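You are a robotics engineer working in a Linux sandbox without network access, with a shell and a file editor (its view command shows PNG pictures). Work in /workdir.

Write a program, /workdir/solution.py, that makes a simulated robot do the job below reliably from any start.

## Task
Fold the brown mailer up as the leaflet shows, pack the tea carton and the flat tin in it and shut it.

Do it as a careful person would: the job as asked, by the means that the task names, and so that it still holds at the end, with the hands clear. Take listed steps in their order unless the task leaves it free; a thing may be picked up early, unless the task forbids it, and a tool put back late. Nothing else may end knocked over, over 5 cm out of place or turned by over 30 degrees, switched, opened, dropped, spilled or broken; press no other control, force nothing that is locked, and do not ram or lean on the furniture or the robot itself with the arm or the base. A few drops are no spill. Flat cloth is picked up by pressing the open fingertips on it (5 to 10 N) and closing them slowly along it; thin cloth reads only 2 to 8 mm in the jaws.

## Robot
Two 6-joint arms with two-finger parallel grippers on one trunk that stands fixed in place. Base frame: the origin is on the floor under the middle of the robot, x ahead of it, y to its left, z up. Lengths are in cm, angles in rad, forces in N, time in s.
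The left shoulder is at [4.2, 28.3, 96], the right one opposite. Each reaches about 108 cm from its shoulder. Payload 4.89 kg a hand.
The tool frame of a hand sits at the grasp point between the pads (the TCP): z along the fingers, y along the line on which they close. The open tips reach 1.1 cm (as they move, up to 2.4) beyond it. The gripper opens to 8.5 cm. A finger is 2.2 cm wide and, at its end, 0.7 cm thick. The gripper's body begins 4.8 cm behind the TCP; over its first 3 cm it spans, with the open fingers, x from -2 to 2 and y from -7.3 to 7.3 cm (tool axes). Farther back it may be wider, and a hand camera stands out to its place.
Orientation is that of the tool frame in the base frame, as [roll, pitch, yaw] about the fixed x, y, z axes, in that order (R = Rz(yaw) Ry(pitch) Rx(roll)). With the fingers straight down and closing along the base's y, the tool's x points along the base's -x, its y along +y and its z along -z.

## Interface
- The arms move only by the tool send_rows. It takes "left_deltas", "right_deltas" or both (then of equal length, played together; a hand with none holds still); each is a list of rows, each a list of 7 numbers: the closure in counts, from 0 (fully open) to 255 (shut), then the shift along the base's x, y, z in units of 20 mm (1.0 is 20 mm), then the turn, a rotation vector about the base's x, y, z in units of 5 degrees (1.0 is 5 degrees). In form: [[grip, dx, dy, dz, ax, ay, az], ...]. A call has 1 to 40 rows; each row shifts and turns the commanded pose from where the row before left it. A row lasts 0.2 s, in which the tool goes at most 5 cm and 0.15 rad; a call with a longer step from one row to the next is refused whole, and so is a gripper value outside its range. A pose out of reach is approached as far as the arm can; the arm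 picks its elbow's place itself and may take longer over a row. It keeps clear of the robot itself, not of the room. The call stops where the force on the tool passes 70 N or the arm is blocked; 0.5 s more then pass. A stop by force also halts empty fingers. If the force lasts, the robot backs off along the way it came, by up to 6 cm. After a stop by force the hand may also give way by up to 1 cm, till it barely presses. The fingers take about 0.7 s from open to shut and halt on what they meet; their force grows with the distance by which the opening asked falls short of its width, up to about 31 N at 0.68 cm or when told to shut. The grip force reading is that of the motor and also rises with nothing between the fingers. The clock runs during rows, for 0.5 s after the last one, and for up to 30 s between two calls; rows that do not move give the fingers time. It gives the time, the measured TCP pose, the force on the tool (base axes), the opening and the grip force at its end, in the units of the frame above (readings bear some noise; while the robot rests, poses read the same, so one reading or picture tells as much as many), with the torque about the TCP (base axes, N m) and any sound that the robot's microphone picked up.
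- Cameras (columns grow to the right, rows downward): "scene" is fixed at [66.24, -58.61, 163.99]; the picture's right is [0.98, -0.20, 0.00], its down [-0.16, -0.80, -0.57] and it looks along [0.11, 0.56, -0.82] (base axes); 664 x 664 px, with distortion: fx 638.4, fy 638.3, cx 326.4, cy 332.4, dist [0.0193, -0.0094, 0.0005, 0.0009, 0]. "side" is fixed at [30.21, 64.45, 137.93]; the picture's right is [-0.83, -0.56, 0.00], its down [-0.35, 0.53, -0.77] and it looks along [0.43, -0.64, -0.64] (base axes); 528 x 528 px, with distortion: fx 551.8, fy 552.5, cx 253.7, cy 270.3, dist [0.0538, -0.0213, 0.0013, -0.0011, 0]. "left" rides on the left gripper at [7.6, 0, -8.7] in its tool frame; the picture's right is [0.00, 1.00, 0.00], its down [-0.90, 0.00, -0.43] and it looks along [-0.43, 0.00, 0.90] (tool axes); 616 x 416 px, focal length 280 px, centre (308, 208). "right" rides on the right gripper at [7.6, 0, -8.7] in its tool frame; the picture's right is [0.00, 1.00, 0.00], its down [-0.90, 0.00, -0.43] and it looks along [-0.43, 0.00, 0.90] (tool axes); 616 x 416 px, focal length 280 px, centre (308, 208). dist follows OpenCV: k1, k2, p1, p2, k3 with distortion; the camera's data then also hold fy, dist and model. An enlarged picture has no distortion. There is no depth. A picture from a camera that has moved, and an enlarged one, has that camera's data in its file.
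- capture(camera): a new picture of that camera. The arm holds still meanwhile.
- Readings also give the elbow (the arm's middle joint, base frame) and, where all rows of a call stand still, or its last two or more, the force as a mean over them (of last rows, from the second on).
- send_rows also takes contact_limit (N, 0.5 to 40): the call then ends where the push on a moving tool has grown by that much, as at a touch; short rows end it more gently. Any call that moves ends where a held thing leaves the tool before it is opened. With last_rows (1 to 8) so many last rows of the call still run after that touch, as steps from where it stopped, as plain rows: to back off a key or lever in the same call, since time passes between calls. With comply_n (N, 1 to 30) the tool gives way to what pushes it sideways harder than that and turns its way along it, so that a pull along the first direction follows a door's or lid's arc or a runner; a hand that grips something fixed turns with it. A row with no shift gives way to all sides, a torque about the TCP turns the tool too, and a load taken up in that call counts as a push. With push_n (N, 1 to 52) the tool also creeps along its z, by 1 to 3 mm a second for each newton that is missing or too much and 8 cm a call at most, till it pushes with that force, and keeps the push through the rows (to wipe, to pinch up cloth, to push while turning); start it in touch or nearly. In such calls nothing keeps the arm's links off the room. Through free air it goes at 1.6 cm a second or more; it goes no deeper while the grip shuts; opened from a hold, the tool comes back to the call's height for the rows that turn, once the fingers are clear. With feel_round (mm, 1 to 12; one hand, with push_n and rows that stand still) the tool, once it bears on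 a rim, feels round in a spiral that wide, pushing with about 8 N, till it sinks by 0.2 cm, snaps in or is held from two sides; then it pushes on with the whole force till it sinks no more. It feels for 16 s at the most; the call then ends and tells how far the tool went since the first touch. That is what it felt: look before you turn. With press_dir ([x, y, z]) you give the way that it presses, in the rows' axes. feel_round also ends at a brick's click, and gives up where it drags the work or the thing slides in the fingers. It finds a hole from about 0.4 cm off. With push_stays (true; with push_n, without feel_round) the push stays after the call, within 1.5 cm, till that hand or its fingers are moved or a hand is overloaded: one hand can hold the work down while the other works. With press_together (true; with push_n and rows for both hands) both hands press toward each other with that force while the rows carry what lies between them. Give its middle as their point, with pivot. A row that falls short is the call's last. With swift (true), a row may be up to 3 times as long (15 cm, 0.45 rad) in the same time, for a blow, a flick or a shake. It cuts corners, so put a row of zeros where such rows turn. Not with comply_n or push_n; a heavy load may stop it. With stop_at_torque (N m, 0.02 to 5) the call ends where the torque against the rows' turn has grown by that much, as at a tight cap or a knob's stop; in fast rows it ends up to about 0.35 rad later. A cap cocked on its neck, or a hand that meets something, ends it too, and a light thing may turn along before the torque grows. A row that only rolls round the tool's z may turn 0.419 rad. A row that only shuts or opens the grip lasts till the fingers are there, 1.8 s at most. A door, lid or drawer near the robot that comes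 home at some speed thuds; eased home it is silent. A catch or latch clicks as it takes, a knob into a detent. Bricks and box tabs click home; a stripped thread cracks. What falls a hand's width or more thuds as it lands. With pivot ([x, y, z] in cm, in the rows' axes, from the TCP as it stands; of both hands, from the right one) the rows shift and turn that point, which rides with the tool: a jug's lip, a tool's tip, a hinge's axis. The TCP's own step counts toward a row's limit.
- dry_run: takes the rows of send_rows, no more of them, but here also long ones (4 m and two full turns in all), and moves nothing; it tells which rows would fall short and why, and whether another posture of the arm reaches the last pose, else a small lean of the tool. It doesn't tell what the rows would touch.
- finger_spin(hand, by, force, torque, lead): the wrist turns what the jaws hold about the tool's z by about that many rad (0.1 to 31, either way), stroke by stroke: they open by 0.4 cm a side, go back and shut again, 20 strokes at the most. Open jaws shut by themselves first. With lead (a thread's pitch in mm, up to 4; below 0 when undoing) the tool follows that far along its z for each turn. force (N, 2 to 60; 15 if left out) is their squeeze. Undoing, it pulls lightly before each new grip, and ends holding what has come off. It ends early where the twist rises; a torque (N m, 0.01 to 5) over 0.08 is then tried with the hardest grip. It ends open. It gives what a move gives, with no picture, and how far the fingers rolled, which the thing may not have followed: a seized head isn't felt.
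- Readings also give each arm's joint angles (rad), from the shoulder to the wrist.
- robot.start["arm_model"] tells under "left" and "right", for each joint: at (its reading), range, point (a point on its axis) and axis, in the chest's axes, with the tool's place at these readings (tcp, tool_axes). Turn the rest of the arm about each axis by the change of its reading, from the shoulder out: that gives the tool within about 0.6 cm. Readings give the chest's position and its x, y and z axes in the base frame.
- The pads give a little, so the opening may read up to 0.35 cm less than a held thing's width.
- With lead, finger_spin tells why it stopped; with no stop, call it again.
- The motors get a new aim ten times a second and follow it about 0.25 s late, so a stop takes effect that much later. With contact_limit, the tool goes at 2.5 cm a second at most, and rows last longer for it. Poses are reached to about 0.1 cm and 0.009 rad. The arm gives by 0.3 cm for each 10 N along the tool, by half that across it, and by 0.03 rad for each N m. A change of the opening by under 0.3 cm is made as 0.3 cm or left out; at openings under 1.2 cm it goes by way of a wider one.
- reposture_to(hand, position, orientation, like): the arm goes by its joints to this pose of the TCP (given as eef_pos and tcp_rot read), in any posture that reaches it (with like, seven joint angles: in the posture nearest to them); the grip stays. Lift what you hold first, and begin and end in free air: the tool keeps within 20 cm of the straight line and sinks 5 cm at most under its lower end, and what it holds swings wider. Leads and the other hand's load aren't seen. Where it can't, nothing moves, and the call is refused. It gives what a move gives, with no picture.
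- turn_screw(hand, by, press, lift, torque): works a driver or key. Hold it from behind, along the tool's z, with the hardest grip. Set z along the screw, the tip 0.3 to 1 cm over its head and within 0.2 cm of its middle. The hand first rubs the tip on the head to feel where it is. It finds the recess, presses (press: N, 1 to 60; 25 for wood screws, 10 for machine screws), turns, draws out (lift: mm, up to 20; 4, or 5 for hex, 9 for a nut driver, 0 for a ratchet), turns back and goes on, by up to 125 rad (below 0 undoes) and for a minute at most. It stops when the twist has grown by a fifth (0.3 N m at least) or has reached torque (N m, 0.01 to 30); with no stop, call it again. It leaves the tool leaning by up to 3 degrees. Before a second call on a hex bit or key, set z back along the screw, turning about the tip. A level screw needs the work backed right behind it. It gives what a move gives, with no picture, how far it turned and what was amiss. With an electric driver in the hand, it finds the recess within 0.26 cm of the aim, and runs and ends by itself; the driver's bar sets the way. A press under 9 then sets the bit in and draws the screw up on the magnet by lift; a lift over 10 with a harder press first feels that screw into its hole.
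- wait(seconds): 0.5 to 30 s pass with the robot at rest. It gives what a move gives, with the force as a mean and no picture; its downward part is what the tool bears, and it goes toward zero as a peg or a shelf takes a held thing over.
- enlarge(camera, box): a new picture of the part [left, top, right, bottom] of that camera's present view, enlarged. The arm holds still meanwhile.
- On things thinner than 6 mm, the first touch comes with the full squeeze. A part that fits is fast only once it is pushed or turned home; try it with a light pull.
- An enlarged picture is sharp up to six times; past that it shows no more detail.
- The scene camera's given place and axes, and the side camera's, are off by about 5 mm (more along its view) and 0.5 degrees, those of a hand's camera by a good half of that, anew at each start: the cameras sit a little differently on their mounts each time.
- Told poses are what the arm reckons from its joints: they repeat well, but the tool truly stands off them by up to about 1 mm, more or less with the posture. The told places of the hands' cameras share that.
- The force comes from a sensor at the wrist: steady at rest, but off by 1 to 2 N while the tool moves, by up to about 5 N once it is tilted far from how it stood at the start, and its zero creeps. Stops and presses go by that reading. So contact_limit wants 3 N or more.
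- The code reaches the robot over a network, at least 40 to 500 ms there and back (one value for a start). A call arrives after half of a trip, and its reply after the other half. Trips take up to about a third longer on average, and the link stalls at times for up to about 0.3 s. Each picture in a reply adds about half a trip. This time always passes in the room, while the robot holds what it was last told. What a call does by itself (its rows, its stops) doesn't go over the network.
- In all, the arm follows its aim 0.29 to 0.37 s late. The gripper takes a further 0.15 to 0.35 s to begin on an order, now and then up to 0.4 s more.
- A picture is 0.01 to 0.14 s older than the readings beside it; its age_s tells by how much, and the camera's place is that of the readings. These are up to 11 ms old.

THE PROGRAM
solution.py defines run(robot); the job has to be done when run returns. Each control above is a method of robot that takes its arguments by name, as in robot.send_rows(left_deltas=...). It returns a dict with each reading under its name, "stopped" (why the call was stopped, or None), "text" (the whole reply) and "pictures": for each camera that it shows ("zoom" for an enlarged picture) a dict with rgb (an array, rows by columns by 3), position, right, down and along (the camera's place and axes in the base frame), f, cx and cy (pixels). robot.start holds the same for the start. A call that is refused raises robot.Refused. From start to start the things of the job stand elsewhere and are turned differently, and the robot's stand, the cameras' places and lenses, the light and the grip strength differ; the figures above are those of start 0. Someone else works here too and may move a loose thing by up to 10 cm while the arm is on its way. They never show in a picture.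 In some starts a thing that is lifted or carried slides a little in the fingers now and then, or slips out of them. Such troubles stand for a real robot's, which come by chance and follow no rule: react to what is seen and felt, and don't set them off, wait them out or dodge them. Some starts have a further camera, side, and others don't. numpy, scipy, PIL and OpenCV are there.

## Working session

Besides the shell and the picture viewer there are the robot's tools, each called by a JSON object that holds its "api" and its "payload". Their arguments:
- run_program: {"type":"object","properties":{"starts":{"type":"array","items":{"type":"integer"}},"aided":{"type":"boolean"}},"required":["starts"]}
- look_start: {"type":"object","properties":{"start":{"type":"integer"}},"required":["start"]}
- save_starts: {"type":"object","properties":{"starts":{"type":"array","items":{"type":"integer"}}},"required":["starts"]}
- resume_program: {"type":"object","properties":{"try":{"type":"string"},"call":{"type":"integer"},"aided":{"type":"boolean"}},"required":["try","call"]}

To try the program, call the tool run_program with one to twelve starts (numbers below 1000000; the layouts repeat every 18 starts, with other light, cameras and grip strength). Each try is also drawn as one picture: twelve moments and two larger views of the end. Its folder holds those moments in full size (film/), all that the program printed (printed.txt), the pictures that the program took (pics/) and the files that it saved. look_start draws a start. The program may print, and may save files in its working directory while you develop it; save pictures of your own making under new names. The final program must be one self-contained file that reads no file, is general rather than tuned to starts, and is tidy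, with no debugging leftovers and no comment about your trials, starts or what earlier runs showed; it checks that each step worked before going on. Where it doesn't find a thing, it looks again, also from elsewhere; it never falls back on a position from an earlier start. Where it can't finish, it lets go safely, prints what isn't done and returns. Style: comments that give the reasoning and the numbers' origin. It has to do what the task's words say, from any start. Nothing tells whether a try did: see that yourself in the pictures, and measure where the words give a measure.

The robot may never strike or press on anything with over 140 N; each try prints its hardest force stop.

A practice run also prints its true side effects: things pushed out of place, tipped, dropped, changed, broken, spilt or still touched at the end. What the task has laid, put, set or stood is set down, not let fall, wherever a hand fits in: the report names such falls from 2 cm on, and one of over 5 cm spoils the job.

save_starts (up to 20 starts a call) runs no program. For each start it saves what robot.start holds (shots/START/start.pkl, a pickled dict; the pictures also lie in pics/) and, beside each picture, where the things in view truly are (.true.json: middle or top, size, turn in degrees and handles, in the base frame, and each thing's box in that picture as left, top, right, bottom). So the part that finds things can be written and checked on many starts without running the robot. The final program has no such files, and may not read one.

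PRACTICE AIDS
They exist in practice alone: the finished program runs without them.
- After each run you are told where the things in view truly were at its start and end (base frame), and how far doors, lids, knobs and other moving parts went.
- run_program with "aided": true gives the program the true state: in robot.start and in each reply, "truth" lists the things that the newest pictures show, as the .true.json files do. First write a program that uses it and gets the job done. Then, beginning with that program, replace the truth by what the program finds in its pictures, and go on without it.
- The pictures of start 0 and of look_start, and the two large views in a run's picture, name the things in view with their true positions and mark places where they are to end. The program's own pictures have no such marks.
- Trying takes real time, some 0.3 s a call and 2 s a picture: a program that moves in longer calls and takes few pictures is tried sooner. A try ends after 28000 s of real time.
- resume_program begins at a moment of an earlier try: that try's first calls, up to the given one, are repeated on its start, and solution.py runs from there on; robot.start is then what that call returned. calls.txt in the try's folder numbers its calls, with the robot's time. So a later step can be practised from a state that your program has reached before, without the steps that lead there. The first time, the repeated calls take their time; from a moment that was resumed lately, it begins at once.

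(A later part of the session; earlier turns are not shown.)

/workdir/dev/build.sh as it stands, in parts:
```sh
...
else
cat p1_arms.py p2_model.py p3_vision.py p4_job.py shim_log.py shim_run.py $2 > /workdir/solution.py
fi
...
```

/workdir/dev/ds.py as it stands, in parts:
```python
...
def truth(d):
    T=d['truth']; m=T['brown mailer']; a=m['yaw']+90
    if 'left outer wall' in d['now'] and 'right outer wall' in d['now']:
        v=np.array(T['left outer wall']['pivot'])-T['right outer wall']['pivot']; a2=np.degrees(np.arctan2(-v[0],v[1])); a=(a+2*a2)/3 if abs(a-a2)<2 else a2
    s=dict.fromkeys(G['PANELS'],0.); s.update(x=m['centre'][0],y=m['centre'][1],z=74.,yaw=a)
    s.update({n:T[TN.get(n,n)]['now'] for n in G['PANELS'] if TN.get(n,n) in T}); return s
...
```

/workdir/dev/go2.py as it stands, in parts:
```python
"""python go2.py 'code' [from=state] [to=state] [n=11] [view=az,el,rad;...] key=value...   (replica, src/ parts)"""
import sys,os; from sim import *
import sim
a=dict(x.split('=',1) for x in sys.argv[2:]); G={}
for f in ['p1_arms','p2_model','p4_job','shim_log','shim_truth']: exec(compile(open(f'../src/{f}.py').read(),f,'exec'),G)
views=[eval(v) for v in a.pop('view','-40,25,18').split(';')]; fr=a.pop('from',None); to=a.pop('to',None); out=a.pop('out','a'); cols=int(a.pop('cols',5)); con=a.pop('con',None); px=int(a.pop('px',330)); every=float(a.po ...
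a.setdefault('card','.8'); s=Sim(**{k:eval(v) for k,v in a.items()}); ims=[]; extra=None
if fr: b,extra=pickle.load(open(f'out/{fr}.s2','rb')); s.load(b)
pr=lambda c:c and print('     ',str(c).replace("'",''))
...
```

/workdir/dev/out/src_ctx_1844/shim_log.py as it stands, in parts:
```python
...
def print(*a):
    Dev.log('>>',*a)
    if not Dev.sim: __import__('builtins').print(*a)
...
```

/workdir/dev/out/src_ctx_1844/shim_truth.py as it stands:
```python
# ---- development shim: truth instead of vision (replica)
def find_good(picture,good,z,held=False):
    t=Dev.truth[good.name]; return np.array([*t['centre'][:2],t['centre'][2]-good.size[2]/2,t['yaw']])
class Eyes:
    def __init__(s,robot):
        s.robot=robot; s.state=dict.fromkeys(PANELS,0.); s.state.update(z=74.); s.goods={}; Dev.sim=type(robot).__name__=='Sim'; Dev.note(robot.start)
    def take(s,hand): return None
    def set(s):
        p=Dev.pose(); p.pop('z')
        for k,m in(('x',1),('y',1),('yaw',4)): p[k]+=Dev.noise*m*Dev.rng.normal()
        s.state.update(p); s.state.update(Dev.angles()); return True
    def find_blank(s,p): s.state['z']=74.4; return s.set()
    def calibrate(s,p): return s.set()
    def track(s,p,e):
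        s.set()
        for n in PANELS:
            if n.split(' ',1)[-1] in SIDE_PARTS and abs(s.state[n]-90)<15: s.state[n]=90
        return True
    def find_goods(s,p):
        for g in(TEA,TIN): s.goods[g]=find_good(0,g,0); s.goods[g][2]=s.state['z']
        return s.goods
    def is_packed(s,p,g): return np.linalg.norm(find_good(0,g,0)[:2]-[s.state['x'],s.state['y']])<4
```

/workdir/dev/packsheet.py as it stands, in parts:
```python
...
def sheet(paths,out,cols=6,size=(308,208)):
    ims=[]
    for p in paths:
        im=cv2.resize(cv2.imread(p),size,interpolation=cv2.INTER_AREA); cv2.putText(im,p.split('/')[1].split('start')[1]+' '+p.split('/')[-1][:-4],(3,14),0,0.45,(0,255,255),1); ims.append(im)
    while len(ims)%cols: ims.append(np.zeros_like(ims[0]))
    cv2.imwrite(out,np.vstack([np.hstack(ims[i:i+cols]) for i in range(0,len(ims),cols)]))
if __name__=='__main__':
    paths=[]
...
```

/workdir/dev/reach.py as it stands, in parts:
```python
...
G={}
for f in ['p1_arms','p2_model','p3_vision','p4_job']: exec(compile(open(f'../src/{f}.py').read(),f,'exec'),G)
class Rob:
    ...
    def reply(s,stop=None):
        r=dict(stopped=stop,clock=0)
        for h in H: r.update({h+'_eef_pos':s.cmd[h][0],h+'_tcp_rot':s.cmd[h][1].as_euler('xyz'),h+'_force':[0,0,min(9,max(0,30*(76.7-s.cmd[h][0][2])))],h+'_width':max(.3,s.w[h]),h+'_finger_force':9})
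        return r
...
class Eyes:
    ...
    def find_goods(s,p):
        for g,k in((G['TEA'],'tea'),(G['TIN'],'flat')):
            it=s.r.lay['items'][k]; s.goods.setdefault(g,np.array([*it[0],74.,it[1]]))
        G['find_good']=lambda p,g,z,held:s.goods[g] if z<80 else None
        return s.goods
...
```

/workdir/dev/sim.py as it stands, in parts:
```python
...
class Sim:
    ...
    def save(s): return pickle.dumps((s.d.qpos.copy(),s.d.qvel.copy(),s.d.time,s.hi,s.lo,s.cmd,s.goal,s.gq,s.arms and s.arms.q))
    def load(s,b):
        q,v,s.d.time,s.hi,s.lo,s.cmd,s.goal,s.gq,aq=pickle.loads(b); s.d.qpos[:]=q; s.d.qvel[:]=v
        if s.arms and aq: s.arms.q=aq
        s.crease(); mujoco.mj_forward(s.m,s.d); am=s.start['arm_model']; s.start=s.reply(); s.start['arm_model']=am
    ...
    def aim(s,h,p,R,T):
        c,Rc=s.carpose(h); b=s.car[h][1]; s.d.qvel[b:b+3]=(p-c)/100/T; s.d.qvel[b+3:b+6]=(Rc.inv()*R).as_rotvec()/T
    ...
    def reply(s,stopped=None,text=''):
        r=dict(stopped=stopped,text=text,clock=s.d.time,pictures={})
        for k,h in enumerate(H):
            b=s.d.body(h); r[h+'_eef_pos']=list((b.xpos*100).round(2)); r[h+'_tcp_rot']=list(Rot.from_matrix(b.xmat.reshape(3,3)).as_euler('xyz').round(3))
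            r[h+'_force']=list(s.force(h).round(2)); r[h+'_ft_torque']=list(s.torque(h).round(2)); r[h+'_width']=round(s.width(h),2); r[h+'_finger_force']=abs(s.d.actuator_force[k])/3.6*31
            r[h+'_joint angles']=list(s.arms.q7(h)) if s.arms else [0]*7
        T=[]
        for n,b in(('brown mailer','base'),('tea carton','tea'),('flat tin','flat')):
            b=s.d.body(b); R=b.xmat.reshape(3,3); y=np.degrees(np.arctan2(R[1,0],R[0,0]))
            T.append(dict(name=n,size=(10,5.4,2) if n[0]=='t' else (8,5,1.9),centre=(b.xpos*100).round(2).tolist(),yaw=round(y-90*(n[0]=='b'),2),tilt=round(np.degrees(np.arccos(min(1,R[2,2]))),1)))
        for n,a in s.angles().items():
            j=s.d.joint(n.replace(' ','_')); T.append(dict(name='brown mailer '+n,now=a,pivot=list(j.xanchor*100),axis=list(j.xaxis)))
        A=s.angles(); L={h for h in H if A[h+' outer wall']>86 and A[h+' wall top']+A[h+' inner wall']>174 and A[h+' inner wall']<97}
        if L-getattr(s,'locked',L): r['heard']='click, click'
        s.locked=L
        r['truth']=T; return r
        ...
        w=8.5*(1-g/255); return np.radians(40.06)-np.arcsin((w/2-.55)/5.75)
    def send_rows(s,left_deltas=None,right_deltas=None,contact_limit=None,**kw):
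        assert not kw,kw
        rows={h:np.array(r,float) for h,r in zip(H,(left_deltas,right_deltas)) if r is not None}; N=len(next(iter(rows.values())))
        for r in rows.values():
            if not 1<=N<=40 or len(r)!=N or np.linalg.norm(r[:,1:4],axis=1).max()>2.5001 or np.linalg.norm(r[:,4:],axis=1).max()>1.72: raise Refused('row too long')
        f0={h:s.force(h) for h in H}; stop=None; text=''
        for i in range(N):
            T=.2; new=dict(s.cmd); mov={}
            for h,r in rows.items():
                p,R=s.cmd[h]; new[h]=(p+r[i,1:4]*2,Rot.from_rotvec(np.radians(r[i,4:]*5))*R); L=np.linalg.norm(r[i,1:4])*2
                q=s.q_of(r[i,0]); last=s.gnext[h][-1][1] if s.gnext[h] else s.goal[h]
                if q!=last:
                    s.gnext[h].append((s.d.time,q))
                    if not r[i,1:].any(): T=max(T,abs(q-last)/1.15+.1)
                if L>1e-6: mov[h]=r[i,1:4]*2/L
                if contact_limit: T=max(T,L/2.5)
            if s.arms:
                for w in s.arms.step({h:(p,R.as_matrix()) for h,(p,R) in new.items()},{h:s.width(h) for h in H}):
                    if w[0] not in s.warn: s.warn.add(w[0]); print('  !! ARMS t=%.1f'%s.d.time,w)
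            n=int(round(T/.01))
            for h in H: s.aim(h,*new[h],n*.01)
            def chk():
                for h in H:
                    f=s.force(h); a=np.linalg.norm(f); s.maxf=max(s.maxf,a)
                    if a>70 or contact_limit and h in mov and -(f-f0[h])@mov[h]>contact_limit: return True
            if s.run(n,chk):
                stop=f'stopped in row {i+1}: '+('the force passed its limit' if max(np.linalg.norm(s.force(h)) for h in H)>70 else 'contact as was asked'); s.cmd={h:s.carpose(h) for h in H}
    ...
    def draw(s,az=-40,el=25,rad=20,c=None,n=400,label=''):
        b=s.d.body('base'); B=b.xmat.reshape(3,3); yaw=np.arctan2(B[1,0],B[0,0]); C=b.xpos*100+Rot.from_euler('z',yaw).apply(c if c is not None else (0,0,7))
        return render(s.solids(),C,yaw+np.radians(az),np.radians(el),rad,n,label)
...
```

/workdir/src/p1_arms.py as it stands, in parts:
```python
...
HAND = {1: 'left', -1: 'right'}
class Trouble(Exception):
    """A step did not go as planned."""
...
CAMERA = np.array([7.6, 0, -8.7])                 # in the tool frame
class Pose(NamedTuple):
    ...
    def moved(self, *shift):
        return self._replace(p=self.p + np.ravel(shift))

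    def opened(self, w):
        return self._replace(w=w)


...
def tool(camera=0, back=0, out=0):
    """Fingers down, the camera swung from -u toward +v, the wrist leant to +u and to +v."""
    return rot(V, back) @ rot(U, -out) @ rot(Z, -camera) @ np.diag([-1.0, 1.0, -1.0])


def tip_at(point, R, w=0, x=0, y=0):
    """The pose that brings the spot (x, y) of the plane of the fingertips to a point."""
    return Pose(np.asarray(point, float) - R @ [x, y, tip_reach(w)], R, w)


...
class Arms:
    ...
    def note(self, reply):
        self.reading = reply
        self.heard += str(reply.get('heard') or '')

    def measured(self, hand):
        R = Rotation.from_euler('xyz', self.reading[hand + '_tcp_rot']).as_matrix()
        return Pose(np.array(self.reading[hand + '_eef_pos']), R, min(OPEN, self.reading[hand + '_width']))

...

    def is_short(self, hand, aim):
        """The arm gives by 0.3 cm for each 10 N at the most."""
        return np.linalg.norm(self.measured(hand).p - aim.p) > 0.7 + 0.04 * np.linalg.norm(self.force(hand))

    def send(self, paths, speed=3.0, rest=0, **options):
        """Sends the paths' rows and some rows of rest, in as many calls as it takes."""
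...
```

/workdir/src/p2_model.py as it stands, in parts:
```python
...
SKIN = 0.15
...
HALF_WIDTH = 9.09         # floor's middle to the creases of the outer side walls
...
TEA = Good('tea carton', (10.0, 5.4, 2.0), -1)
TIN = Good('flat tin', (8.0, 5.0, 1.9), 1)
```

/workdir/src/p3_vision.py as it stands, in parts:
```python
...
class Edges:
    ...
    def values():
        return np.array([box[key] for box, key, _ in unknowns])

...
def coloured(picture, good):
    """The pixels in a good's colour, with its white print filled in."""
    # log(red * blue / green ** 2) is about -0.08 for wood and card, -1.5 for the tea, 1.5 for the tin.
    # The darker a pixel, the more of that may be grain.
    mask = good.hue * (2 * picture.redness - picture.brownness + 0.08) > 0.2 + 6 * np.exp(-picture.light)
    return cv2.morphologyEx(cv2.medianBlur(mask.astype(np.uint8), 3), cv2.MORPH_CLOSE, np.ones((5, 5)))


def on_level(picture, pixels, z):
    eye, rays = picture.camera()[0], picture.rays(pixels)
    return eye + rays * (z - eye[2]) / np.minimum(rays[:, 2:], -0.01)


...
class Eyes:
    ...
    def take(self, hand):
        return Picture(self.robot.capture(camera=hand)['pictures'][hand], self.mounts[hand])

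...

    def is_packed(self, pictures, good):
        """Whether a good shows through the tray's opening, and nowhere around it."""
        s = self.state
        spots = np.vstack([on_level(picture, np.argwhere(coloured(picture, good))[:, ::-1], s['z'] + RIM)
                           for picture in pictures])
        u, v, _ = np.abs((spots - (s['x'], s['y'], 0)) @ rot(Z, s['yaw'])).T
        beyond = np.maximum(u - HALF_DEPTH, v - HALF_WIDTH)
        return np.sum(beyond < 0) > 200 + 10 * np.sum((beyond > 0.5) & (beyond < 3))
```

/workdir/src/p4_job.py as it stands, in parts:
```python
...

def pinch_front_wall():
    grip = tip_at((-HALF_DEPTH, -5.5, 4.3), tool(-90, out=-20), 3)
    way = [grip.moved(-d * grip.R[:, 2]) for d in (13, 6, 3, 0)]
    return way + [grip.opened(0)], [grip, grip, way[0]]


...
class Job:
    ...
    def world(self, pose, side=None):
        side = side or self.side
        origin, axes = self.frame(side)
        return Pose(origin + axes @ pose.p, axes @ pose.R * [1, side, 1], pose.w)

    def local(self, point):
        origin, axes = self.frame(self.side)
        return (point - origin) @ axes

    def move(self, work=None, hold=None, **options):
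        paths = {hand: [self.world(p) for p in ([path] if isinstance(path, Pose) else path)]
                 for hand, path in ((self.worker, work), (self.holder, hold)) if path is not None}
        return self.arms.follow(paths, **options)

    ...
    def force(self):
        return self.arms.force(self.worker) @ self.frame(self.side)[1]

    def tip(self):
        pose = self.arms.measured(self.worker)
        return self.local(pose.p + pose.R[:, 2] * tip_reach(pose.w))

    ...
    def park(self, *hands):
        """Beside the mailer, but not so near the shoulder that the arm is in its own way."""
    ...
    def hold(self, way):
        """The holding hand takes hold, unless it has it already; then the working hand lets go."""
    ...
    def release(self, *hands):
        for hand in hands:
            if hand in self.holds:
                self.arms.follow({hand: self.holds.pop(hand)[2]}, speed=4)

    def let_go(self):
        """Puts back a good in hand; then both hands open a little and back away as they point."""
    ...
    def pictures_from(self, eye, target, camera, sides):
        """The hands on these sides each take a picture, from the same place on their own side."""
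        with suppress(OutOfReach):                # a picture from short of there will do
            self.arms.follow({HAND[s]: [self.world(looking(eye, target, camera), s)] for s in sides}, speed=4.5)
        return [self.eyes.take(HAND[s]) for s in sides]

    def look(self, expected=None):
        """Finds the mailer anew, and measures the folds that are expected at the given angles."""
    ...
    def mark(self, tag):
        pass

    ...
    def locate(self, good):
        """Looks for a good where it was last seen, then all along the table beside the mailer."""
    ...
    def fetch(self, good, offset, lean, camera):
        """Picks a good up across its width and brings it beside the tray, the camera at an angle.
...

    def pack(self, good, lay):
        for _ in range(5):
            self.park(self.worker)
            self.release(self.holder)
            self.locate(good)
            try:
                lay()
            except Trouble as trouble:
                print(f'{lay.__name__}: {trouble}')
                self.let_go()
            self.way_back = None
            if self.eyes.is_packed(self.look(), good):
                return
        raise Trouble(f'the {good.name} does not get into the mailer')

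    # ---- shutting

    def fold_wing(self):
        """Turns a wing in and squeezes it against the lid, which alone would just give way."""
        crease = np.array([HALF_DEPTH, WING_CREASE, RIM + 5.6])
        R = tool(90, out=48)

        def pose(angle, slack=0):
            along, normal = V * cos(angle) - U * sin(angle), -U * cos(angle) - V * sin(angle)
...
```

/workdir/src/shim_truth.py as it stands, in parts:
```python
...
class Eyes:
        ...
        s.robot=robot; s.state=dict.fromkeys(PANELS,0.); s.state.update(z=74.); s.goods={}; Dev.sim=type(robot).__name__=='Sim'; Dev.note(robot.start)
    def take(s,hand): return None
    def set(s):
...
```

```bash
cd /workdir/dev; cat > drop.py <<'E'
"""python drop.py tea|tin t0 t1 dt : where a good lands when it slips t s after the low carry"""
import sys; from sim import *
G={}
for f in ['p1_arms','p2_model','p4_job','shim_log','shim_truth']: exec(compile(open(f'../src/{f}.py').read(),f,'exec'),G)
G['Dev'].log=classmethod(lambda c,*a:None)
P=G['Pose']
def fresh(fr):
    global s,j
    s=Sim(n=4,card=.8,arms=False); s.shot=lambda t:None
    b,extra=pickle.load(open(f'out/{fr}.s2','rb')); s.load(b); j=G['Job'](s); j.eyes.set(); j.eyes.find_goods(0); put(extra); return s,j
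def put(extra):
    j.side=extra['side']; j.arms.aim={h:P(*p) for h,p in extra['aim'].items()}; j.holds={h:(G[w],P(*l),[P(*p) for p in o]) for h,(w,l,o) in extra['holds'].items()}; j.state['z']=extra['z']
def get(): return dict(side=j.side,aim={h:tuple(p) for h,p in j.arms.aim.items()},z=j.state['z'],holds={h:(w.__name__,tuple(l),[tuple(p) for p in o]) for h,(w,l,o) in j.holds.items()})
def pose(body):
    b=s.d.body(body); t=s.d.body('base'); B=t.xmat.reshape(3,3); p=(b.xpos-t.xpos)@B*100+[0,0,.15]; R=B.T@b.xmat.reshape(3,3)
    return p,R
def text(body):
    p,R=pose(body); k=np.abs(R[2]).argmax()
    return 'u %5.1f v %5.1f z %4.1f yaw %4.0f up %s tilt %3.0f'%(*p,np.degrees(np.arctan2(R[1,0],R[0,0]))%180,'LWH'[k],np.degrees(np.arccos(min(1,abs(R[2,k])))))
if __name__=='__main__':
    which=sys.argv[1]; t0,t1,dt=map(float,sys.argv[2:5]); good,body=(G['TEA'],'tea') if which=='tea' else (G['TIN'],'flat')
    fresh('s5' if which=='tea' else 's6'); j.park(j.worker); j.release(j.holder); j.locate(good)
    lay=j.lay_tea if which=='tea' else j.lay_tin
    if which=='tea': j.hold(G['pinch_front_wall']); j.fetch(good,3.2,17,90)
    else: j.fetch(good,0,4,0)
    B=s.save(),get(); j.fetch=lambda *a:None; wb=j.way_back
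    pads=[g for g in range(s.m.ngeom) if s.m.body(s.m.geom_bodyid[g]).name in(j.worker+'ap',j.worker+'bp')]; mu=s.m.geom_friction[pads].copy(); w=j.worker; ims=[]
    for t in np.arange(t0,t1,dt):
        s.load(B[0]); put(B[1]); j.arms.reading=s.reply(); G['Dev'].note(s.start); j.eyes.set(); j.way_back=wb; T=s.d.time+t; at=[]
        def watch(s):
            on=T<=s.d.time<T+.6
            s.m.geom_friction[pads]=mu*(1e-3 if on else 1)
            if on and not at: at.append(pose(body)[0])
        run=Sim.run
        def fine(n,chk=None):
            for i in range(0,n,2):
                watch(s)
                if run(s,min(2,n-i),chk): return True
        s.run=fine; why=''
        try: lay()
        except G['Trouble'] as e: why=str(e); j.let_go()
        print('t %.2f from (%.1f %.1f %.1f) -> %s | tea %s | %s'%(t,*(at[0] if at else (0,0,0)),text(body),text('tea')[:15] if body!='tea' else '',why),flush=True)
        pickle.dump((s.save(),get()),open(f'out/drop_{which}_{t:.2f}.s2','wb')); ims.append(s.draw(-30,50,17,c=(0,5*j.side,3),n=200,label='%.2f'%t))
    sheet(ims,f'out/drop_{which}.png',9)
E
(timeout 560 python drop.py tea 0 4.2 0.1 > out/drop_tea.txt 2>&1 &); timeout 560 python drop.py tin 0 4.2 0.1 > out/drop_tin.txt 2>&1; sleep 20; cut -c1-100 out/drop_tea.txt | sed 's/| tea.*//' ; cut -c1-100 out/drop_tin.txt | sed 's/| tea.*//'
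```

```text
Traceback (most recent call last):
  File "/workdir/dev/drop.py", line 24, in <module>
    if which=='tea': j.hold(G['pinch_front_wall']); j.fetch(good,3.2,17,90)
                                                    ~~~~~~~^^^^^^^^^^^^^^^^
  File "p4_job", line 654, in fetch
  File "p1_arms", line 151, in can_follow
  File "/workdir/dev/sim.py", line 214, in dry_run
    rows={h:np.array(r,float) for h,r in zip(H,(left_deltas,right_deltas)) if r is not None}; A=copy
                                                                                                    
AttributeError: 'NoneType' object has no attribute 'margin' and no __dict__ for setting new attribut
Traceback (most recent call last):
  File "/workdir/dev/drop.py", line 25, in <module>
    else: j.fetch(good,0,4,0)
          ~~~~~~~^^^^^^^^^^^^
  File "p4_job", line 654, in fetch
  File "p1_arms", line 151, in can_follow
  File "/workdir/dev/sim.py", line 214, in dry_run
    rows={h:np.array(r,float) for h,r in zip(H,(left_deltas,right_deltas)) if r is not None}; A=copy
                                                                                                    
AttributeError: 'NoneType' object has no attribute 'margin' and no __dict__ for setting new attribut
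```

```bash
cd /workdir/dev; sed -i "s/s.shot=lambda t:None/s.shot=lambda t:None; s.dry_run=lambda **k:dict(text='')/" drop.py
(timeout 560 python drop.py tea 0 4.2 0.1 > out/drop_tea.txt 2>&1 &); timeout 560 python drop.py tin 0 4.2 0.1 > out/drop_tin.txt 2>&1; sleep 15; cut -c1-100 out/drop_tea.txt | sed 's/| tea.*//' ; cut -c1-100 out/drop_tin.txt | sed 's/| tea.*//'
```

```text
t 0.00 from (-3.0 19.8 3.6) -> u  -3.0 v  20.0 z  1.0 yaw   90 up H tilt   0 
t 0.10 from (-3.0 18.9 5.1) -> u  -2.9 v  18.4 z  1.0 yaw   92 up H tilt   0 
t 0.20 from (-3.0 18.2 6.4) -> u  -2.8 v  17.5 z  1.0 yaw   93 up H tilt   0 
t 0.30 from (-3.0 17.5 7.7) -> u  -2.6 v  16.8 z  1.0 yaw   94 up H tilt   0 
t 0.40 from (-3.0 16.8 9.0) -> u  -2.6 v  16.0 z  1.0 yaw   94 up H tilt   0 
t 0.50 from (-3.0 16.0 10.3) -> u  -2.4 v  15.3 z  1.0 yaw   95 up H tilt   0 
t 0.60 from (-2.9 15.2 11.3) -> u  -2.2 v  15.5 z  1.0 yaw   88 up H tilt   0 
t 0.70 from (-2.8 13.9 11.2) -> u  -3.0 v  13.9 z  4.0 yaw   99 up H tilt  41 
t 0.80 from (-2.7 12.7 11.2) -> u  -2.4 v  12.3 z  4.5 yaw   92 up L tilt  40 
t 0.90 from (-2.6 11.4 11.2) -> u  -0.9 v  18.7 z  1.0 yaw   87 up H tilt   0 
t 1.00 from (-2.5 10.2 11.1) -> u  -1.6 v  12.4 z  4.6 yaw  104 up L tilt  45 
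t 1.10 from (-2.3 8.9 11.1) -> u  -1.5 v  -1.3 z  1.3 yaw   93 up H tilt   0 
t 1.20 from (-2.2 7.7 11.0) -> u  -1.1 v  -2.4 z  1.3 yaw   96 up H tilt   0 
t 1.30 from (-2.1 6.4 11.0) -> u  -1.7 v   5.2 z  4.6 yaw   90 up L tilt  43 
t 1.40 from (-2.0 5.2 11.0) -> u  -1.7 v   4.1 z  4.3 yaw   91 up H tilt  40 
t 1.50 from (-1.8 3.9 10.9) -> u  -1.1 v   3.2 z  1.3 yaw   90 up H tilt   0 
t 1.60 from (-1.7 2.7 10.9) -> u  -0.9 v   2.5 z  1.3 yaw   92 up H tilt   0 
t 1.70 from (-1.6 1.4 10.8) -> u  -0.8 v   1.2 z  1.3 yaw   92 up H tilt   0 
t 1.80 from (-1.5 0.4 10.8) -> u  -0.8 v   1.9 z  1.3 yaw   90 up H tilt   0 
t 1.90 from (-1.5 0.4 10.8) -> u  -0.8 v   1.9 z  1.3 yaw   90 up H tilt   0 
t 2.00 from (-1.5 0.4 10.8) -> u  -0.8 v   1.9 z  1.3 yaw   90 up H tilt   0 
t 2.10 from (-1.5 0.4 10.8) -> u  -0.8 v   1.9 z  1.3 yaw   90 up H tilt   0 
t 2.20 from (-1.5 0.4 10.8) -> u  -0.8 v   1.9 z  1.3 yaw   90 up H tilt   0 
t 2.30 from (-1.5 0.4 10.8) -> u  -0.9 v   2.0 z  1.3 yaw   92 up H tilt   0 
t 2.40 from (-1.4 0.4 10.5) -> u  -0.8 v   1.9 z  1.3 yaw   91 up H tilt   0 
t 2.50 from (-1.4 0.4 10.3) -> u  -0.8 v   1.9 z  1.3 yaw   91 up H tilt   0 
t 2.60 from (-1.4 0.4 10.1) -> u  -0.7 v   1.8 z  1.3 yaw   90 up H tilt   0 
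t 2.70 from (-1.4 0.4 9.9) -> u  -0.8 v   1.9 z  1.3 yaw   91 up H tilt   0 
t 0.00 from (-3.0 -23.0 4.6) -> u  -3.0 v -22.2 z  1.0 yaw  180 up H tilt   0 
t 0.10 from (-2.9 -21.9 5.7) -> u  -2.8 v -20.9 z  1.0 yaw  180 up H tilt   0 
t 0.20 from (-2.8 -21.1 6.7) -> u  -2.8 v -20.0 z  1.0 yaw  180 up H tilt   0 
t 0.30 from (-2.8 -20.2 7.6) -> u  -2.7 v -19.0 z  1.0 yaw  180 up H tilt   0 
t 0.40 from (-2.7 -19.3 8.6) -> u  -2.6 v -18.1 z  1.0 yaw    0 up H tilt   0 
t 0.50 from (-2.7 -18.4 9.5) -> u  -2.6 v -17.1 z  1.0 yaw    0 up H tilt   0 
t 0.60 from (-2.6 -17.4 10.3) -> u  -2.6 v -15.3 z  1.0 yaw    0 up H tilt   0 
t 0.70 from (-2.6 -15.9 10.3) -> u  -2.6 v -13.8 z  1.0 yaw    0 up H tilt   0 
t 0.80 from (-2.6 -14.4 10.3) -> u  -2.6 v -12.3 z  1.0 yaw    0 up H tilt   0 
t 0.90 from (-2.6 -12.9 10.3) -> u  -2.5 v -12.2 z  1.0 yaw    5 up H tilt   0 
t 1.00 from (-2.6 -11.4 10.3) -> u  -2.5 v -13.9 z  1.0 yaw    0 up H tilt   0 
t 1.10 from (-2.6 -9.9 10.3) -> u  -2.6 v  -8.7 z  7.5 yaw  180 up H tilt   0 
t 1.20 from (-2.6 -8.4 10.3) -> u  -2.6 v  -7.2 z  7.5 yaw  180 up H tilt   3 
t 1.30 from (-2.6 -6.9 10.3) -> u  -2.2 v  -5.4 z  5.3 yaw    3 up H tilt  34 
t 1.40 from (-2.5 -5.5 10.3) -> u  -1.9 v  -4.6 z  5.2 yaw    2 up H tilt  32 
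t 1.50 from (-2.2 -4.5 10.3) -> u  -1.5 v  -3.6 z  3.2 yaw  179 up H tilt   0 
t 1.60 from (-1.9 -3.5 10.3) -> u  -1.6 v  -2.6 z  3.2 yaw    0 up H tilt   0 
t 1.70 from (-1.5 -2.5 10.3) -> u  -1.1 v  -1.3 z  3.2 yaw    0 up H tilt   0 
t 1.80 from (-1.2 -1.5 10.3) -> u  -0.8 v  -0.3 z  3.2 yaw  180 up H tilt   0 
t 1.90 from (-0.9 -0.5 10.3) -> u  -0.5 v   0.7 z  3.2 yaw  180 up H tilt   0 
t 2.00 from (-0.6 0.3 10.3) -> u  -0.6 v   0.3 z  3.2 yaw  180 up H tilt   0 
t 2.10 from (-0.6 0.3 10.3) -> u  -0.6 v   0.3 z  3.2 yaw  180 up H tilt   0 
t 2.20 from (-0.6 0.3 10.3) -> u  -0.6 v   0.3 z  3.2 yaw    0 up H tilt   0 
t 2.30 from (-0.6 0.3 10.3) -> u  -0.6 v   0.3 z  3.2 yaw  180 up H tilt   0 
t 2.40 from (-0.6 0.3 10.3) -> u  -0.6 v   0.3 z  3.2 yaw    0 up H tilt   0 
t 2.50 from (-0.6 0.3 10.3) -> u  -0.2 v   0.3 z  3.2 yaw  179 up H tilt   0 
t 2.60 from (-0.5 0.3 10.1) -> u  -0.4 v   0.3 z  3.2 yaw    0 up H tilt   0 
t 2.70 from (-0.4 0.3 9.9) -> u  -0.2 v   0.3 z  3.2 yaw  180 up H tilt   0 
t 2.80 from (-0.3 0.3 9.7) -> u  -0.2 v   0.3 z  3.2 yaw    0 up H tilt   0 
t 2.90 from (-0.2 0.3 9.5) -> u  -0.1 v   0.3 z  3.2 yaw    0 up H tilt   0 
t 3.00 from (-0.1 0.3 9.3) -> u   0.0 v   0.3 z  3.2 yaw    0 up H tilt   0 
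t 3.10 from (0.0 0.3 9.1) -> u   0.1 v   0.3 z  3.2 yaw    0 up H tilt   0 
t 3.20 from (0.1 0.3 8.9) -> u   0.2 v   0.3 z  3.2 yaw    0 up H tilt   0 
t 3.30 from (0.2 0.3 8.7) -> u   0.3 v   0.3 z  3.2 yaw    0 up H tilt   0 
t 3.40 from (0.3 0.3 8.5) -> u   0.4 v   0.3 z  3.2 yaw    0 up H tilt   0 
t 3.50 from (0.4 0.3 8.3) -> u   0.4 v   0.3 z  3.2 yaw    0 up H tilt   0 
t 3.60 from (0.4 0.3 8.0) -> u   0.4 v   0.3 z  3.2 yaw    0 up H tilt   0 
t 3.70 from (0.4 0.3 7.8) -> u   0.4 v   0.3 z  3.2 yaw    0 up H tilt   0 
t 3.80 from (0.4 0.3 7.5) -> u   0.4 v   0.3 z  3.2 yaw    0 up H tilt   0 
t 3.90 from (0.4 0.3 7.3) -> u   0.4 v   0.3 z  3.2 yaw    0 up H tilt   0 
t 4.00 from (0.4 0.3 7.0) -> u   0.4 v   0.3 z  3.2 yaw    0 up H tilt   0 
t 4.10 from (0.4 0.3 6.8) -> u   0.4 v   0.3 z  3.2 yaw    0 up H tilt   0 
```

```bash
cd /workdir; python3 - <<'E'
p='src/p4_job.py'; s=open(p).read()
old=s[s.index("    def pack(self, good, lay):"):s.index("    # ---- shutting")]
new='''    def extent(self, good):
        """Least and greatest (u, v) of a good in or by the tray, as seen from above; or None."""
        top = self.state['z'] + 2 * SKIN + TEA.size[2] + TIN.size[2] * (good is TIN)
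        for eye in ((-1, 5, 41), (-5, 1, 41)):    # glare may hide it from one of them
            picture, = self.pictures_from(eye, (0, 2, 0), 0, [self.side])
            spots = self.local(self.eyes.spots_of(picture, good, top))[:, :2]
            spots = spots[np.all(np.abs(spots) < (10, 24), 1)]
            if len(spots) > 500:                  # the whole of it fills over 2000 pixels
                return np.percentile(spots, [1, 99], axis=0)
        return None

    def slide(self, start, end):
        """Presses lightly on a good's top and slides it along; one that leans comes down as it goes."""
        def pose(point, z):
            return tip_at((*point, z), tool(90, back=-4, out=8))

        self.park(self.worker)
        self.hold(pinch_front_wall)
        self.move([pose(start, 16).moved(-2, 10, 0), pose(start, 11)], speed=4)
        if self.move(pose(start, 1), speed=0.4, contact_limit=4):
            raise Trouble('it is not where it is seen')
        self.mark('low touch')
        self.arms.wipe(self.worker, self.world(pose(end, self.tip()[2])), 5)
        self.mark('low slid')
        self.move([pose(end, 11), pose(end, 16).moved(-2, 10, 0)])

    def settle(self, good):
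        """Tells whether a good is packed, after seeing to one that has slipped and landed badly.

        Inside the tray it is slid out of the way of the flap and the wings, outside it to where the
        jaws get round it.
        """
        for _ in range(5):
            self.release(self.holder)
            self.park(self.holder)
            self.look()
            extent = self.extent(good)
            self.mark(f'out extent {None if extent is None else extent.round(1).tolist()}')
            if extent is None or abs(extent[:, 1].mean()) > 18:
                return False
            if extent[0, 0] > -4.3 and np.abs(extent[:, 1]).max() < 6.9:      # flap and wings come in aslant
                return True
            u, v = extent.mean(0)
            self.side *= 1 if v > 0 else -1
            try:
                self.slide((u, abs(v)), (0.5, 0) if abs(v) < HALF_WIDTH else (u, 21))
            except Trouble as trouble:
                print(f'slide: {trouble}')
                self.let_go()
        raise Trouble(f'the {good.name} does not come to lie right')

    def pack(self, good, lay):
        for _ in range(5):
            self.park(self.worker)
            self.release(self.holder)
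            self.locate(good)
            try:
                lay()
            except Trouble as trouble:
                print(f'{lay.__name__}: {trouble}')
                self.let_go()
            self.way_back = None
            if self.settle(good):
                return
        raise Trouble(f'the {good.name} does not get into the mailer')

'''
s=s.replace(old,new); open(p,'w').write(s)
p='src/p3_vision.py'; s=open(p).read()
old=s[s.index("    def is_packed("):]
s=s.replace(old,'''    def spots_of(self, picture, good, z):
        """The places that show a good's colour, taken to be at a height z."""
        return on_level(picture, np.argwhere(coloured(picture, good))[:, ::-1], z)
''')
open(p,'w').write(s)
import shutil; shutil.copy('src/p1_arms.py','dev/out/p1_arms_v1.py')
p='src/p1_arms.py'; s=open(p).read()
s=s.replace('''    def is_short(self, hand, aim):''','''    def wipe(self, hand, end, push):
        """Goes to a pose at 1 cm a second, giving way along the fingers to keep a push; then lifts off."""
        self.send({hand: [end]}, speed=0.2, push_n=push)
        self.send({hand: [end.moved(3 * Z)]})
        self.aim[hand] = self.measured(hand).opened(end.w)        # how far it gave way is not told

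    def is_short(self, hand, aim):''')
open(p,'w').write(s)
# replica: push_n and a stand-in for the view from above
p='dev/sim.py'; s=open(p).read()
s=s.replace("contact_limit=None,**kw):","contact_limit=None,push_n=None,**kw):")
s=s.replace("                if contact_limit: T=max(T,L/2.5)\n","                if contact_limit: T=max(T,L/2.5)\n                if push_n:\n                    z=R.as_matrix()[:,2]; new[h]=(new[h][0]+z*np.clip((push_n+s.force(h)@z)*getattr(s,'creep',.12)*T,-.5,.5),new[h][1])\n")
s=s.replace("tilt=round(np.degrees(np.arccos(min(1,R[2,2]))),1)))","tilt=round(np.degrees(np.arccos(min(1,R[2,2]))),1),R=R.copy()))")
open(p,'w').write(s)
p='src/shim_truth.py'; s=open(p).read()
s=s.replace("    def take(s,hand): return None","    def take(s,hand): m=Dev.arms.measured(hand); return m.p+m.R@CAMERA")
s=s[:s.index("    def is_packed")]+'''    def spots_of(s,eye,g,z):
        t=Dev.truth[g.name]; P=Dev.rng.uniform(-.5,.5,(2000,3)); P[:,2]=np.sign(P[:,2])/2; P=P*g.size@t['R'].T+t['centre']
        return eye+(P-eye)*(z-eye[2])/(P[:,2:]-eye[2])
'''
open(p,'w').write(s)
E
cat > dev/rec.py <<'E'
"""python rec.py tea|tin t... : recovery from saved drops (replica)"""
import sys; import drop; from drop import *
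which=sys.argv[1]; good,body=(G['TEA'],'tea') if which=='tea' else (G['TIN'],'flat'); ims=[]
for t in sys.argv[2:]:
    s,j=fresh(f'drop_{which}_{t}'); print(t,'  ',text(body)); G['print']=print
    sl=j.slide
    def slide(a,b):
        s.maxf=0; ims.append(s.draw(-30,50,17,c=(0,5*j.side,3),n=200,label=t)); sl(a,b); print('     slid',np.round(a,1),'->',text(body),'| tea',text('tea')[:15],'maxF %.0f'%s.maxf,flush=True)
    j.slide=slide
    try: print('     result',j.settle(good))
    except G['Trouble'] as e: print('     TROUBLE',e)
    ims.append(s.draw(-30,50,17,c=(0,5*j.side,3),n=200,label=t+' end'))
sheet(ims,f'out/rec_{which}.png',9)
E
cd dev; (timeout 560 python rec.py tea 0.50 0.70 0.80 1.00 1.20 1.30 1.40 1.50 1.80 > out/rec_tea.txt 2>&1 &); timeout 560 python rec.py tin 0.60 0.80 0.90 1.10 1.20 1.30 1.40 1.50 1.70 2.00 > out/rec_tin.txt 2>&1; sleep 15; cat out/rec_tea.txt out/rec_tin.txt | cut -c1-130
```

```text
0.50    u  -2.4 v  15.3 z  1.0 yaw   95 up H tilt   0
Traceback (most recent call last):
  File "/workdir/dev/rec.py", line 10, in <module>
    try: print('     result',j.settle(good))
                             ~~~~~~~~^^^^^^
  File "p4_job", line 758, in settle
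  File "shim_log", line 51, in look
  File "p4_job", line 183, in look
  File "p4_job", line 177, in pictures_from
  File "shim_truth", line 10, in take
AttributeError: type object 'Dev' has no attribute 'arms'
0.60    u  -2.6 v -15.3 z  1.0 yaw    0 up H tilt   0
Traceback (most recent call last):
  File "/workdir/dev/rec.py", line 10, in <module>
    try: print('     result',j.settle(good))
                             ~~~~~~~~^^^^^^
  File "p4_job", line 758, in settle
  File "shim_log", line 51, in look
  File "p4_job", line 183, in look
  File "p4_job", line 177, in pictures_from
  File "shim_truth", line 10, in take
AttributeError: type object 'Dev' has no attribute 'arms'
```

```bash
cd /workdir; python3 - <<'E'
p='src/shim_truth.py'; s=open(p).read()
s=s.replace("m=Dev.arms.measured(hand); return m.p+m.R@CAMERA","r=s.robot.reply(); return np.array(r[hand+'_eef_pos'])+Rotation.from_euler('xyz',r[hand+'_tcp_rot']).apply(CAMERA)")
open(p,'w').write(s)
E
cd dev; (timeout 560 python rec.py tea 0.50 0.70 0.80 1.00 1.20 1.30 1.40 1.50 1.80 > out/rec_tea.txt 2>&1 &); timeout 560 python rec.py tin 0.60 0.80 0.90 1.10 1.20 1.30 1.40 1.50 1.70 2.00 > out/rec_tin.txt 2>&1; sleep 15; cat out/rec_tea.txt out/rec_tin.txt | cut -c1-130
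```

```text
0.50    u  -2.4 v  15.3 z  1.0 yaw   95 up H tilt   0
     slid [-2.4 15. ] -> u  -2.5 v  21.2 z  1.0 yaw   94 up H tilt   0 | tea u  -2.5 v  21.2 maxF 6
     result False
0.70    u  -3.0 v  13.9 z  4.0 yaw   99 up H tilt  41
     slid [-2.9 14.3] -> u  -3.0 v  21.2 z  1.0 yaw   88 up H tilt   0 | tea u  -3.0 v  21.2 maxF 6
     result False
0.80    u  -2.4 v  12.3 z  4.5 yaw   92 up L tilt  40
     slid [-2.5 12.5] -> u  -2.4 v  12.5 z  4.4 yaw   91 up L tilt  42 | tea u  -2.4 v  12.5 maxF 5
     slid [-2.5 12.6] -> u  -2.4 v  12.6 z  4.3 yaw   91 up L tilt  43 | tea u  -2.4 v  12.6 maxF 5
     slid [-2.5 12.8] -> u  -2.4 v  12.7 z  4.3 yaw   91 up L tilt  44 | tea u  -2.4 v  12.7 maxF 5
     slid [-2.5 12.9] -> u  -2.4 v  12.9 z  4.2 yaw   91 up H tilt  45 | tea u  -2.4 v  12.9 maxF 4
     slid [-2.5 13.1] -> u  -2.4 v  13.0 z  4.2 yaw   91 up H tilt  44 | tea u  -2.4 v  13.0 maxF 4
     TROUBLE the tea carton does not come to lie right
1.00    u  -1.6 v  12.4 z  4.6 yaw  104 up L tilt  45
     slid [-1.6 12.9] -> u  -1.7 v  13.0 z  4.4 yaw  101 up L tilt  43 | tea u  -1.7 v  13.0 maxF 4
     slid [-1.5 13.1] -> u  -1.6 v  13.2 z  4.3 yaw  102 up L tilt  44 | tea u  -1.6 v  13.2 maxF 5
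     slid [-1.4 13.4] -> u  -1.6 v  13.3 z  4.2 yaw  101 up L tilt  45 | tea u  -1.6 v  13.3 maxF 5
     slid [-1.4 13.5] -> u  -1.6 v  13.5 z  4.2 yaw  101 up H tilt  44 | tea u  -1.6 v  13.5 maxF 4
     slid [-1.4 13.6] -> u  -1.5 v  13.7 z  4.1 yaw  102 up H tilt  43 | tea u  -1.5 v  13.7 maxF 4
     TROUBLE the tea carton does not come to lie right
1.20    u  -1.1 v  -2.4 z  1.3 yaw   96 up H tilt   0
     slid [-1.1  2.2] -> u  -1.1 v  -2.4 z  1.3 yaw   96 up H tilt   0 | tea u  -1.1 v  -2.4 maxF 6
     slid [-1.   2.4] -> u  -1.1 v  -2.3 z  1.3 yaw   96 up H tilt   0 | tea u  -1.1 v  -2.3 maxF 6
     slid [-1.1  2.3] -> u  -1.1 v  -2.3 z  1.3 yaw   96 up H tilt   0 | tea u  -1.1 v  -2.3 maxF 6
     slid [-1.   2.4] -> u  -1.1 v  -2.3 z  1.3 yaw   96 up H tilt   0 | tea u  -1.1 v  -2.3 maxF 6
     slid [-1.1  2.3] -> u  -1.1 v  -2.3 z  1.3 yaw   96 up H tilt   0 | tea u  -1.1 v  -2.3 maxF 6
     TROUBLE the tea carton does not come to lie right
1.30    u  -1.7 v   5.2 z  4.6 yaw   90 up L tilt  43
     slid [-1.7  5.6] -> u  -1.6 v   5.2 z  4.6 yaw   90 up L tilt  43 | tea u  -1.6 v   5.2 maxF 5
     slid [-1.7  5.6] -> u  -1.7 v   5.2 z  4.6 yaw   90 up L tilt  43 | tea u  -1.7 v   5.2 maxF 5
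0.60    u  -2.6 v -15.3 z  1.0 yaw    0 up H tilt   0
     slid [-2.5 14.5] -> u  -2.6 v -21.8 z  0.9 yaw    5 up H tilt   0 | tea u   0.1 v   0.9 maxF 6
     result False
0.80    u  -2.6 v -12.3 z  1.0 yaw    0 up H tilt   0
     slid [-2.5 11.8] -> u  -2.6 v -21.8 z  1.0 yaw    7 up H tilt   0 | tea u   0.1 v   0.8 maxF 6
     result False
0.90    u  -2.5 v -12.2 z  1.0 yaw    5 up H tilt   0
     slid [-2.4 11.7] -> u  -2.4 v -21.7 z  0.9 yaw   13 up H tilt   0 | tea u   0.1 v   0.9 maxF 6
     result False
1.10    u  -2.6 v  -8.7 z  7.5 yaw  180 up H tilt   0
     slid [-2.8  9.2] -> u  -5.6 v -11.0 z  2.5 yaw  169 up W tilt   0 | tea u   0.0 v   0.9 maxF 7
/workdir/dev/sim.py:168: RuntimeWarning: invalid value encountered in arccos
  T.append(dict(name=n,size=(10,5.4,2) if n[0]=='t' else (8,5,1.9),centre=(b.xpos*100).round(2).tolist(),yaw=round(y-90*(n[0]=='b'
     slid [-5.5 10.8] -> u  -5.6 v -14.2 z  0.9 yaw  169 up H tilt   0 | tea u   0.0 v   0.9 maxF 7
     slid [-5.3 13.5] -> u  -5.6 v -21.8 z  0.9 yaw  173 up H tilt   0 | tea u  -0.0 v   1.0 maxF 6
     result False
1.20    u  -2.6 v  -7.2 z  7.5 yaw  180 up H tilt   3
     slid [-2.8  7.5] -> u  -1.7 v  -5.7 z  6.3 yaw  174 up L tilt  46 | tea u  -0.0 v   1.0 maxF 9
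     slid [-1.8  5.8] -> u  -1.6 v  -5.8 z  6.3 yaw  179 up L tilt  47 | tea u  -0.0 v   1.0 maxF 4
     slid [-1.8  5.9] -> u  -1.6 v  -5.9 z  6.2 yaw    0 up L tilt  48 | tea u  -0.0 v   1.0 maxF 6
     slid [-1.8  6. ] -> u  -1.6 v  -5.9 z  6.2 yaw    0 up L tilt  48 | tea u  -0.0 v   1.0 maxF 4
     slid [-1.6  6.1] -> u  -1.5 v  -5.9 z  6.2 yaw    0 up L tilt  48 | tea u  -0.0 v   1.0 maxF 6
     TROUBLE the flat tin does not come to lie right
1.30    u  -2.2 v  -5.4 z  5.3 yaw    3 up H tilt  34
     slid [-2.3  5.5] -> u  -1.0 v  -5.6 z  2.5 yaw    1 up H tilt  34 | tea u   0.2 v   0.9 maxF 6
     slid [-1.1  5.5] -> u   0.4 v  -1.1 z  3.2 yaw  173 up H tilt   0 | tea u   0.2 v   0.9 maxF 7
     result True
1.40    u  -1.9 v  -4.6 z  5.2 yaw    2 up H tilt  32
     slid [-2.   4.6] -> u  -1.2 v  -5.4 z  2.6 yaw  177 up H tilt  37 | tea u   0.2 v   0.9 maxF 7
     slid [-1.2  5.4] -> u   0.3 v  -1.2 z  3.2 yaw  174 up H tilt   0 | tea u   0.2 v   0.9 maxF 7
     result True
1.50    u  -1.5 v  -3.6 z  3.2 yaw  179 up H tilt   0
     slid [-1.5  3.7] -> u   0.6 v   0.0 z  3.2 yaw  180 up H tilt   0 | tea u   0.1 v   0.9 maxF 5
     result True
1.70    u  -1.1 v  -1.3 z  3.2 yaw    0 up H tilt   0
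     slid [-1.1  1.3] -> u   0.5 v  -0.0 z  3.2 yaw    2 up H tilt   0 | tea u   0.1 v   0.9 maxF 5
     result True
2.00    u  -0.6 v   0.3 z  3.2 yaw  180 up H tilt   0
     slid [-0.6  0.2] -> u   0.4 v   0.1 z  3.2 yaw  179 up H tilt   0 | tea u   0.1 v   0.9 maxF 5
     result True
```

```bash
cd /workdir; python3 - <<'E'
p='src/p4_job.py'; s=open(p).read()
old=s[s.index("    def slide(self, start, end):"):s.index("    def pack(self, good, lay):")]
new='''    def slide(self, extent):
        """Slides a good to the tray's middle or, if outside, to where the jaws get round it.

        The fingertips press on its trailing end. If it leans on the wall, that is its highest edge,
        and it comes down as it goes.
        """
        def pose(point, z):
            return tip_at((*point, z), tool(90, back=-4))

        u, v = extent.mean(0)
        self.side *= 1 if v > 0 else -1
        middle = np.array([u, abs(v)])
        shift = (np.array([0.5, 0]) if abs(v) < HALF_WIDTH else np.array([u, 21])) - middle
        start = middle - (0, np.sign(shift[1]) * max(0, extent[1, 1] - v - 1.5))
        self.park(*HAND.values())
        self.hold(pinch_front_wall)
        self.move([pose(start, 16).moved(-2, 10, 0), pose(start, 11)], speed=4)
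        if self.move(pose(start, 1), speed=0.4, contact_limit=4):
            raise Trouble('it is not where it is seen')
        self.mark('low touch')
        self.arms.wipe(self.worker, self.world(pose(start + shift, self.tip()[2])), 5)
        self.mark('low slid')
        self.move([pose(start + shift, 11), pose(start + shift, 16).moved(-2, 10, 0)])

    def settle(self, good):
        """Tells whether a good is packed, after seeing to one that has slipped and landed badly."""
        for _ in range(5):
            self.release(self.holder)
            self.park(self.holder)
            self.look()
            extent = self.extent(good)
            self.mark(f'out extent {None if extent is None else extent.round(1).tolist()}')
            if extent is None or abs(extent[:, 1].mean()) > 18:
                return False
            if extent[0, 0] > -4.3 and np.abs(extent[:, 1]).max() < 6.9:      # flap and wings come in aslant
                return True
            try:
                self.slide(extent)
            except Trouble as trouble:
                print(f'slide: {trouble}')
                self.let_go()
        raise Trouble(f'the {good.name} does not come to lie right')

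'''
s=s.replace(old,new); open(p,'w').write(s)
p='dev/rec.py'; s=open(p).read()
s=s.replace("def slide(a,b):","def slide(a):").replace("sl(a,b)","sl(a)").replace("np.round(a,1)","np.round(a.mean(0),1)")
open(p,'w').write(s)
p='dev/drop.py'; s=open(p).read()
s=s.replace("Sim(n=4,card=.8,arms=False)","Sim(n=4,card=float(os.environ.get('CARD',.8)),pad=float(os.environ.get('PAD',.8)),arms=bool(os.environ.get('ARMS')))").replace("import sys;","import sys,os;")
open(p,'w').write(s)
E
cd dev; export CARD=.6; (timeout 560 python rec.py tea 0.50 0.70 0.80 1.00 1.20 1.30 1.40 1.50 1.80 > out/rec_tea.txt 2>&1 &); timeout 560 python rec.py tin 0.80 1.10 1.20 1.30 1.40 1.50 2.00 > out/rec_tin.txt 2>&1; sleep 25; cat out/rec_tea.txt out/rec_tin.txt | grep -v -e Warn -e append | cut -c1-130
```

```text
grep: (standard input): binary file matches
```

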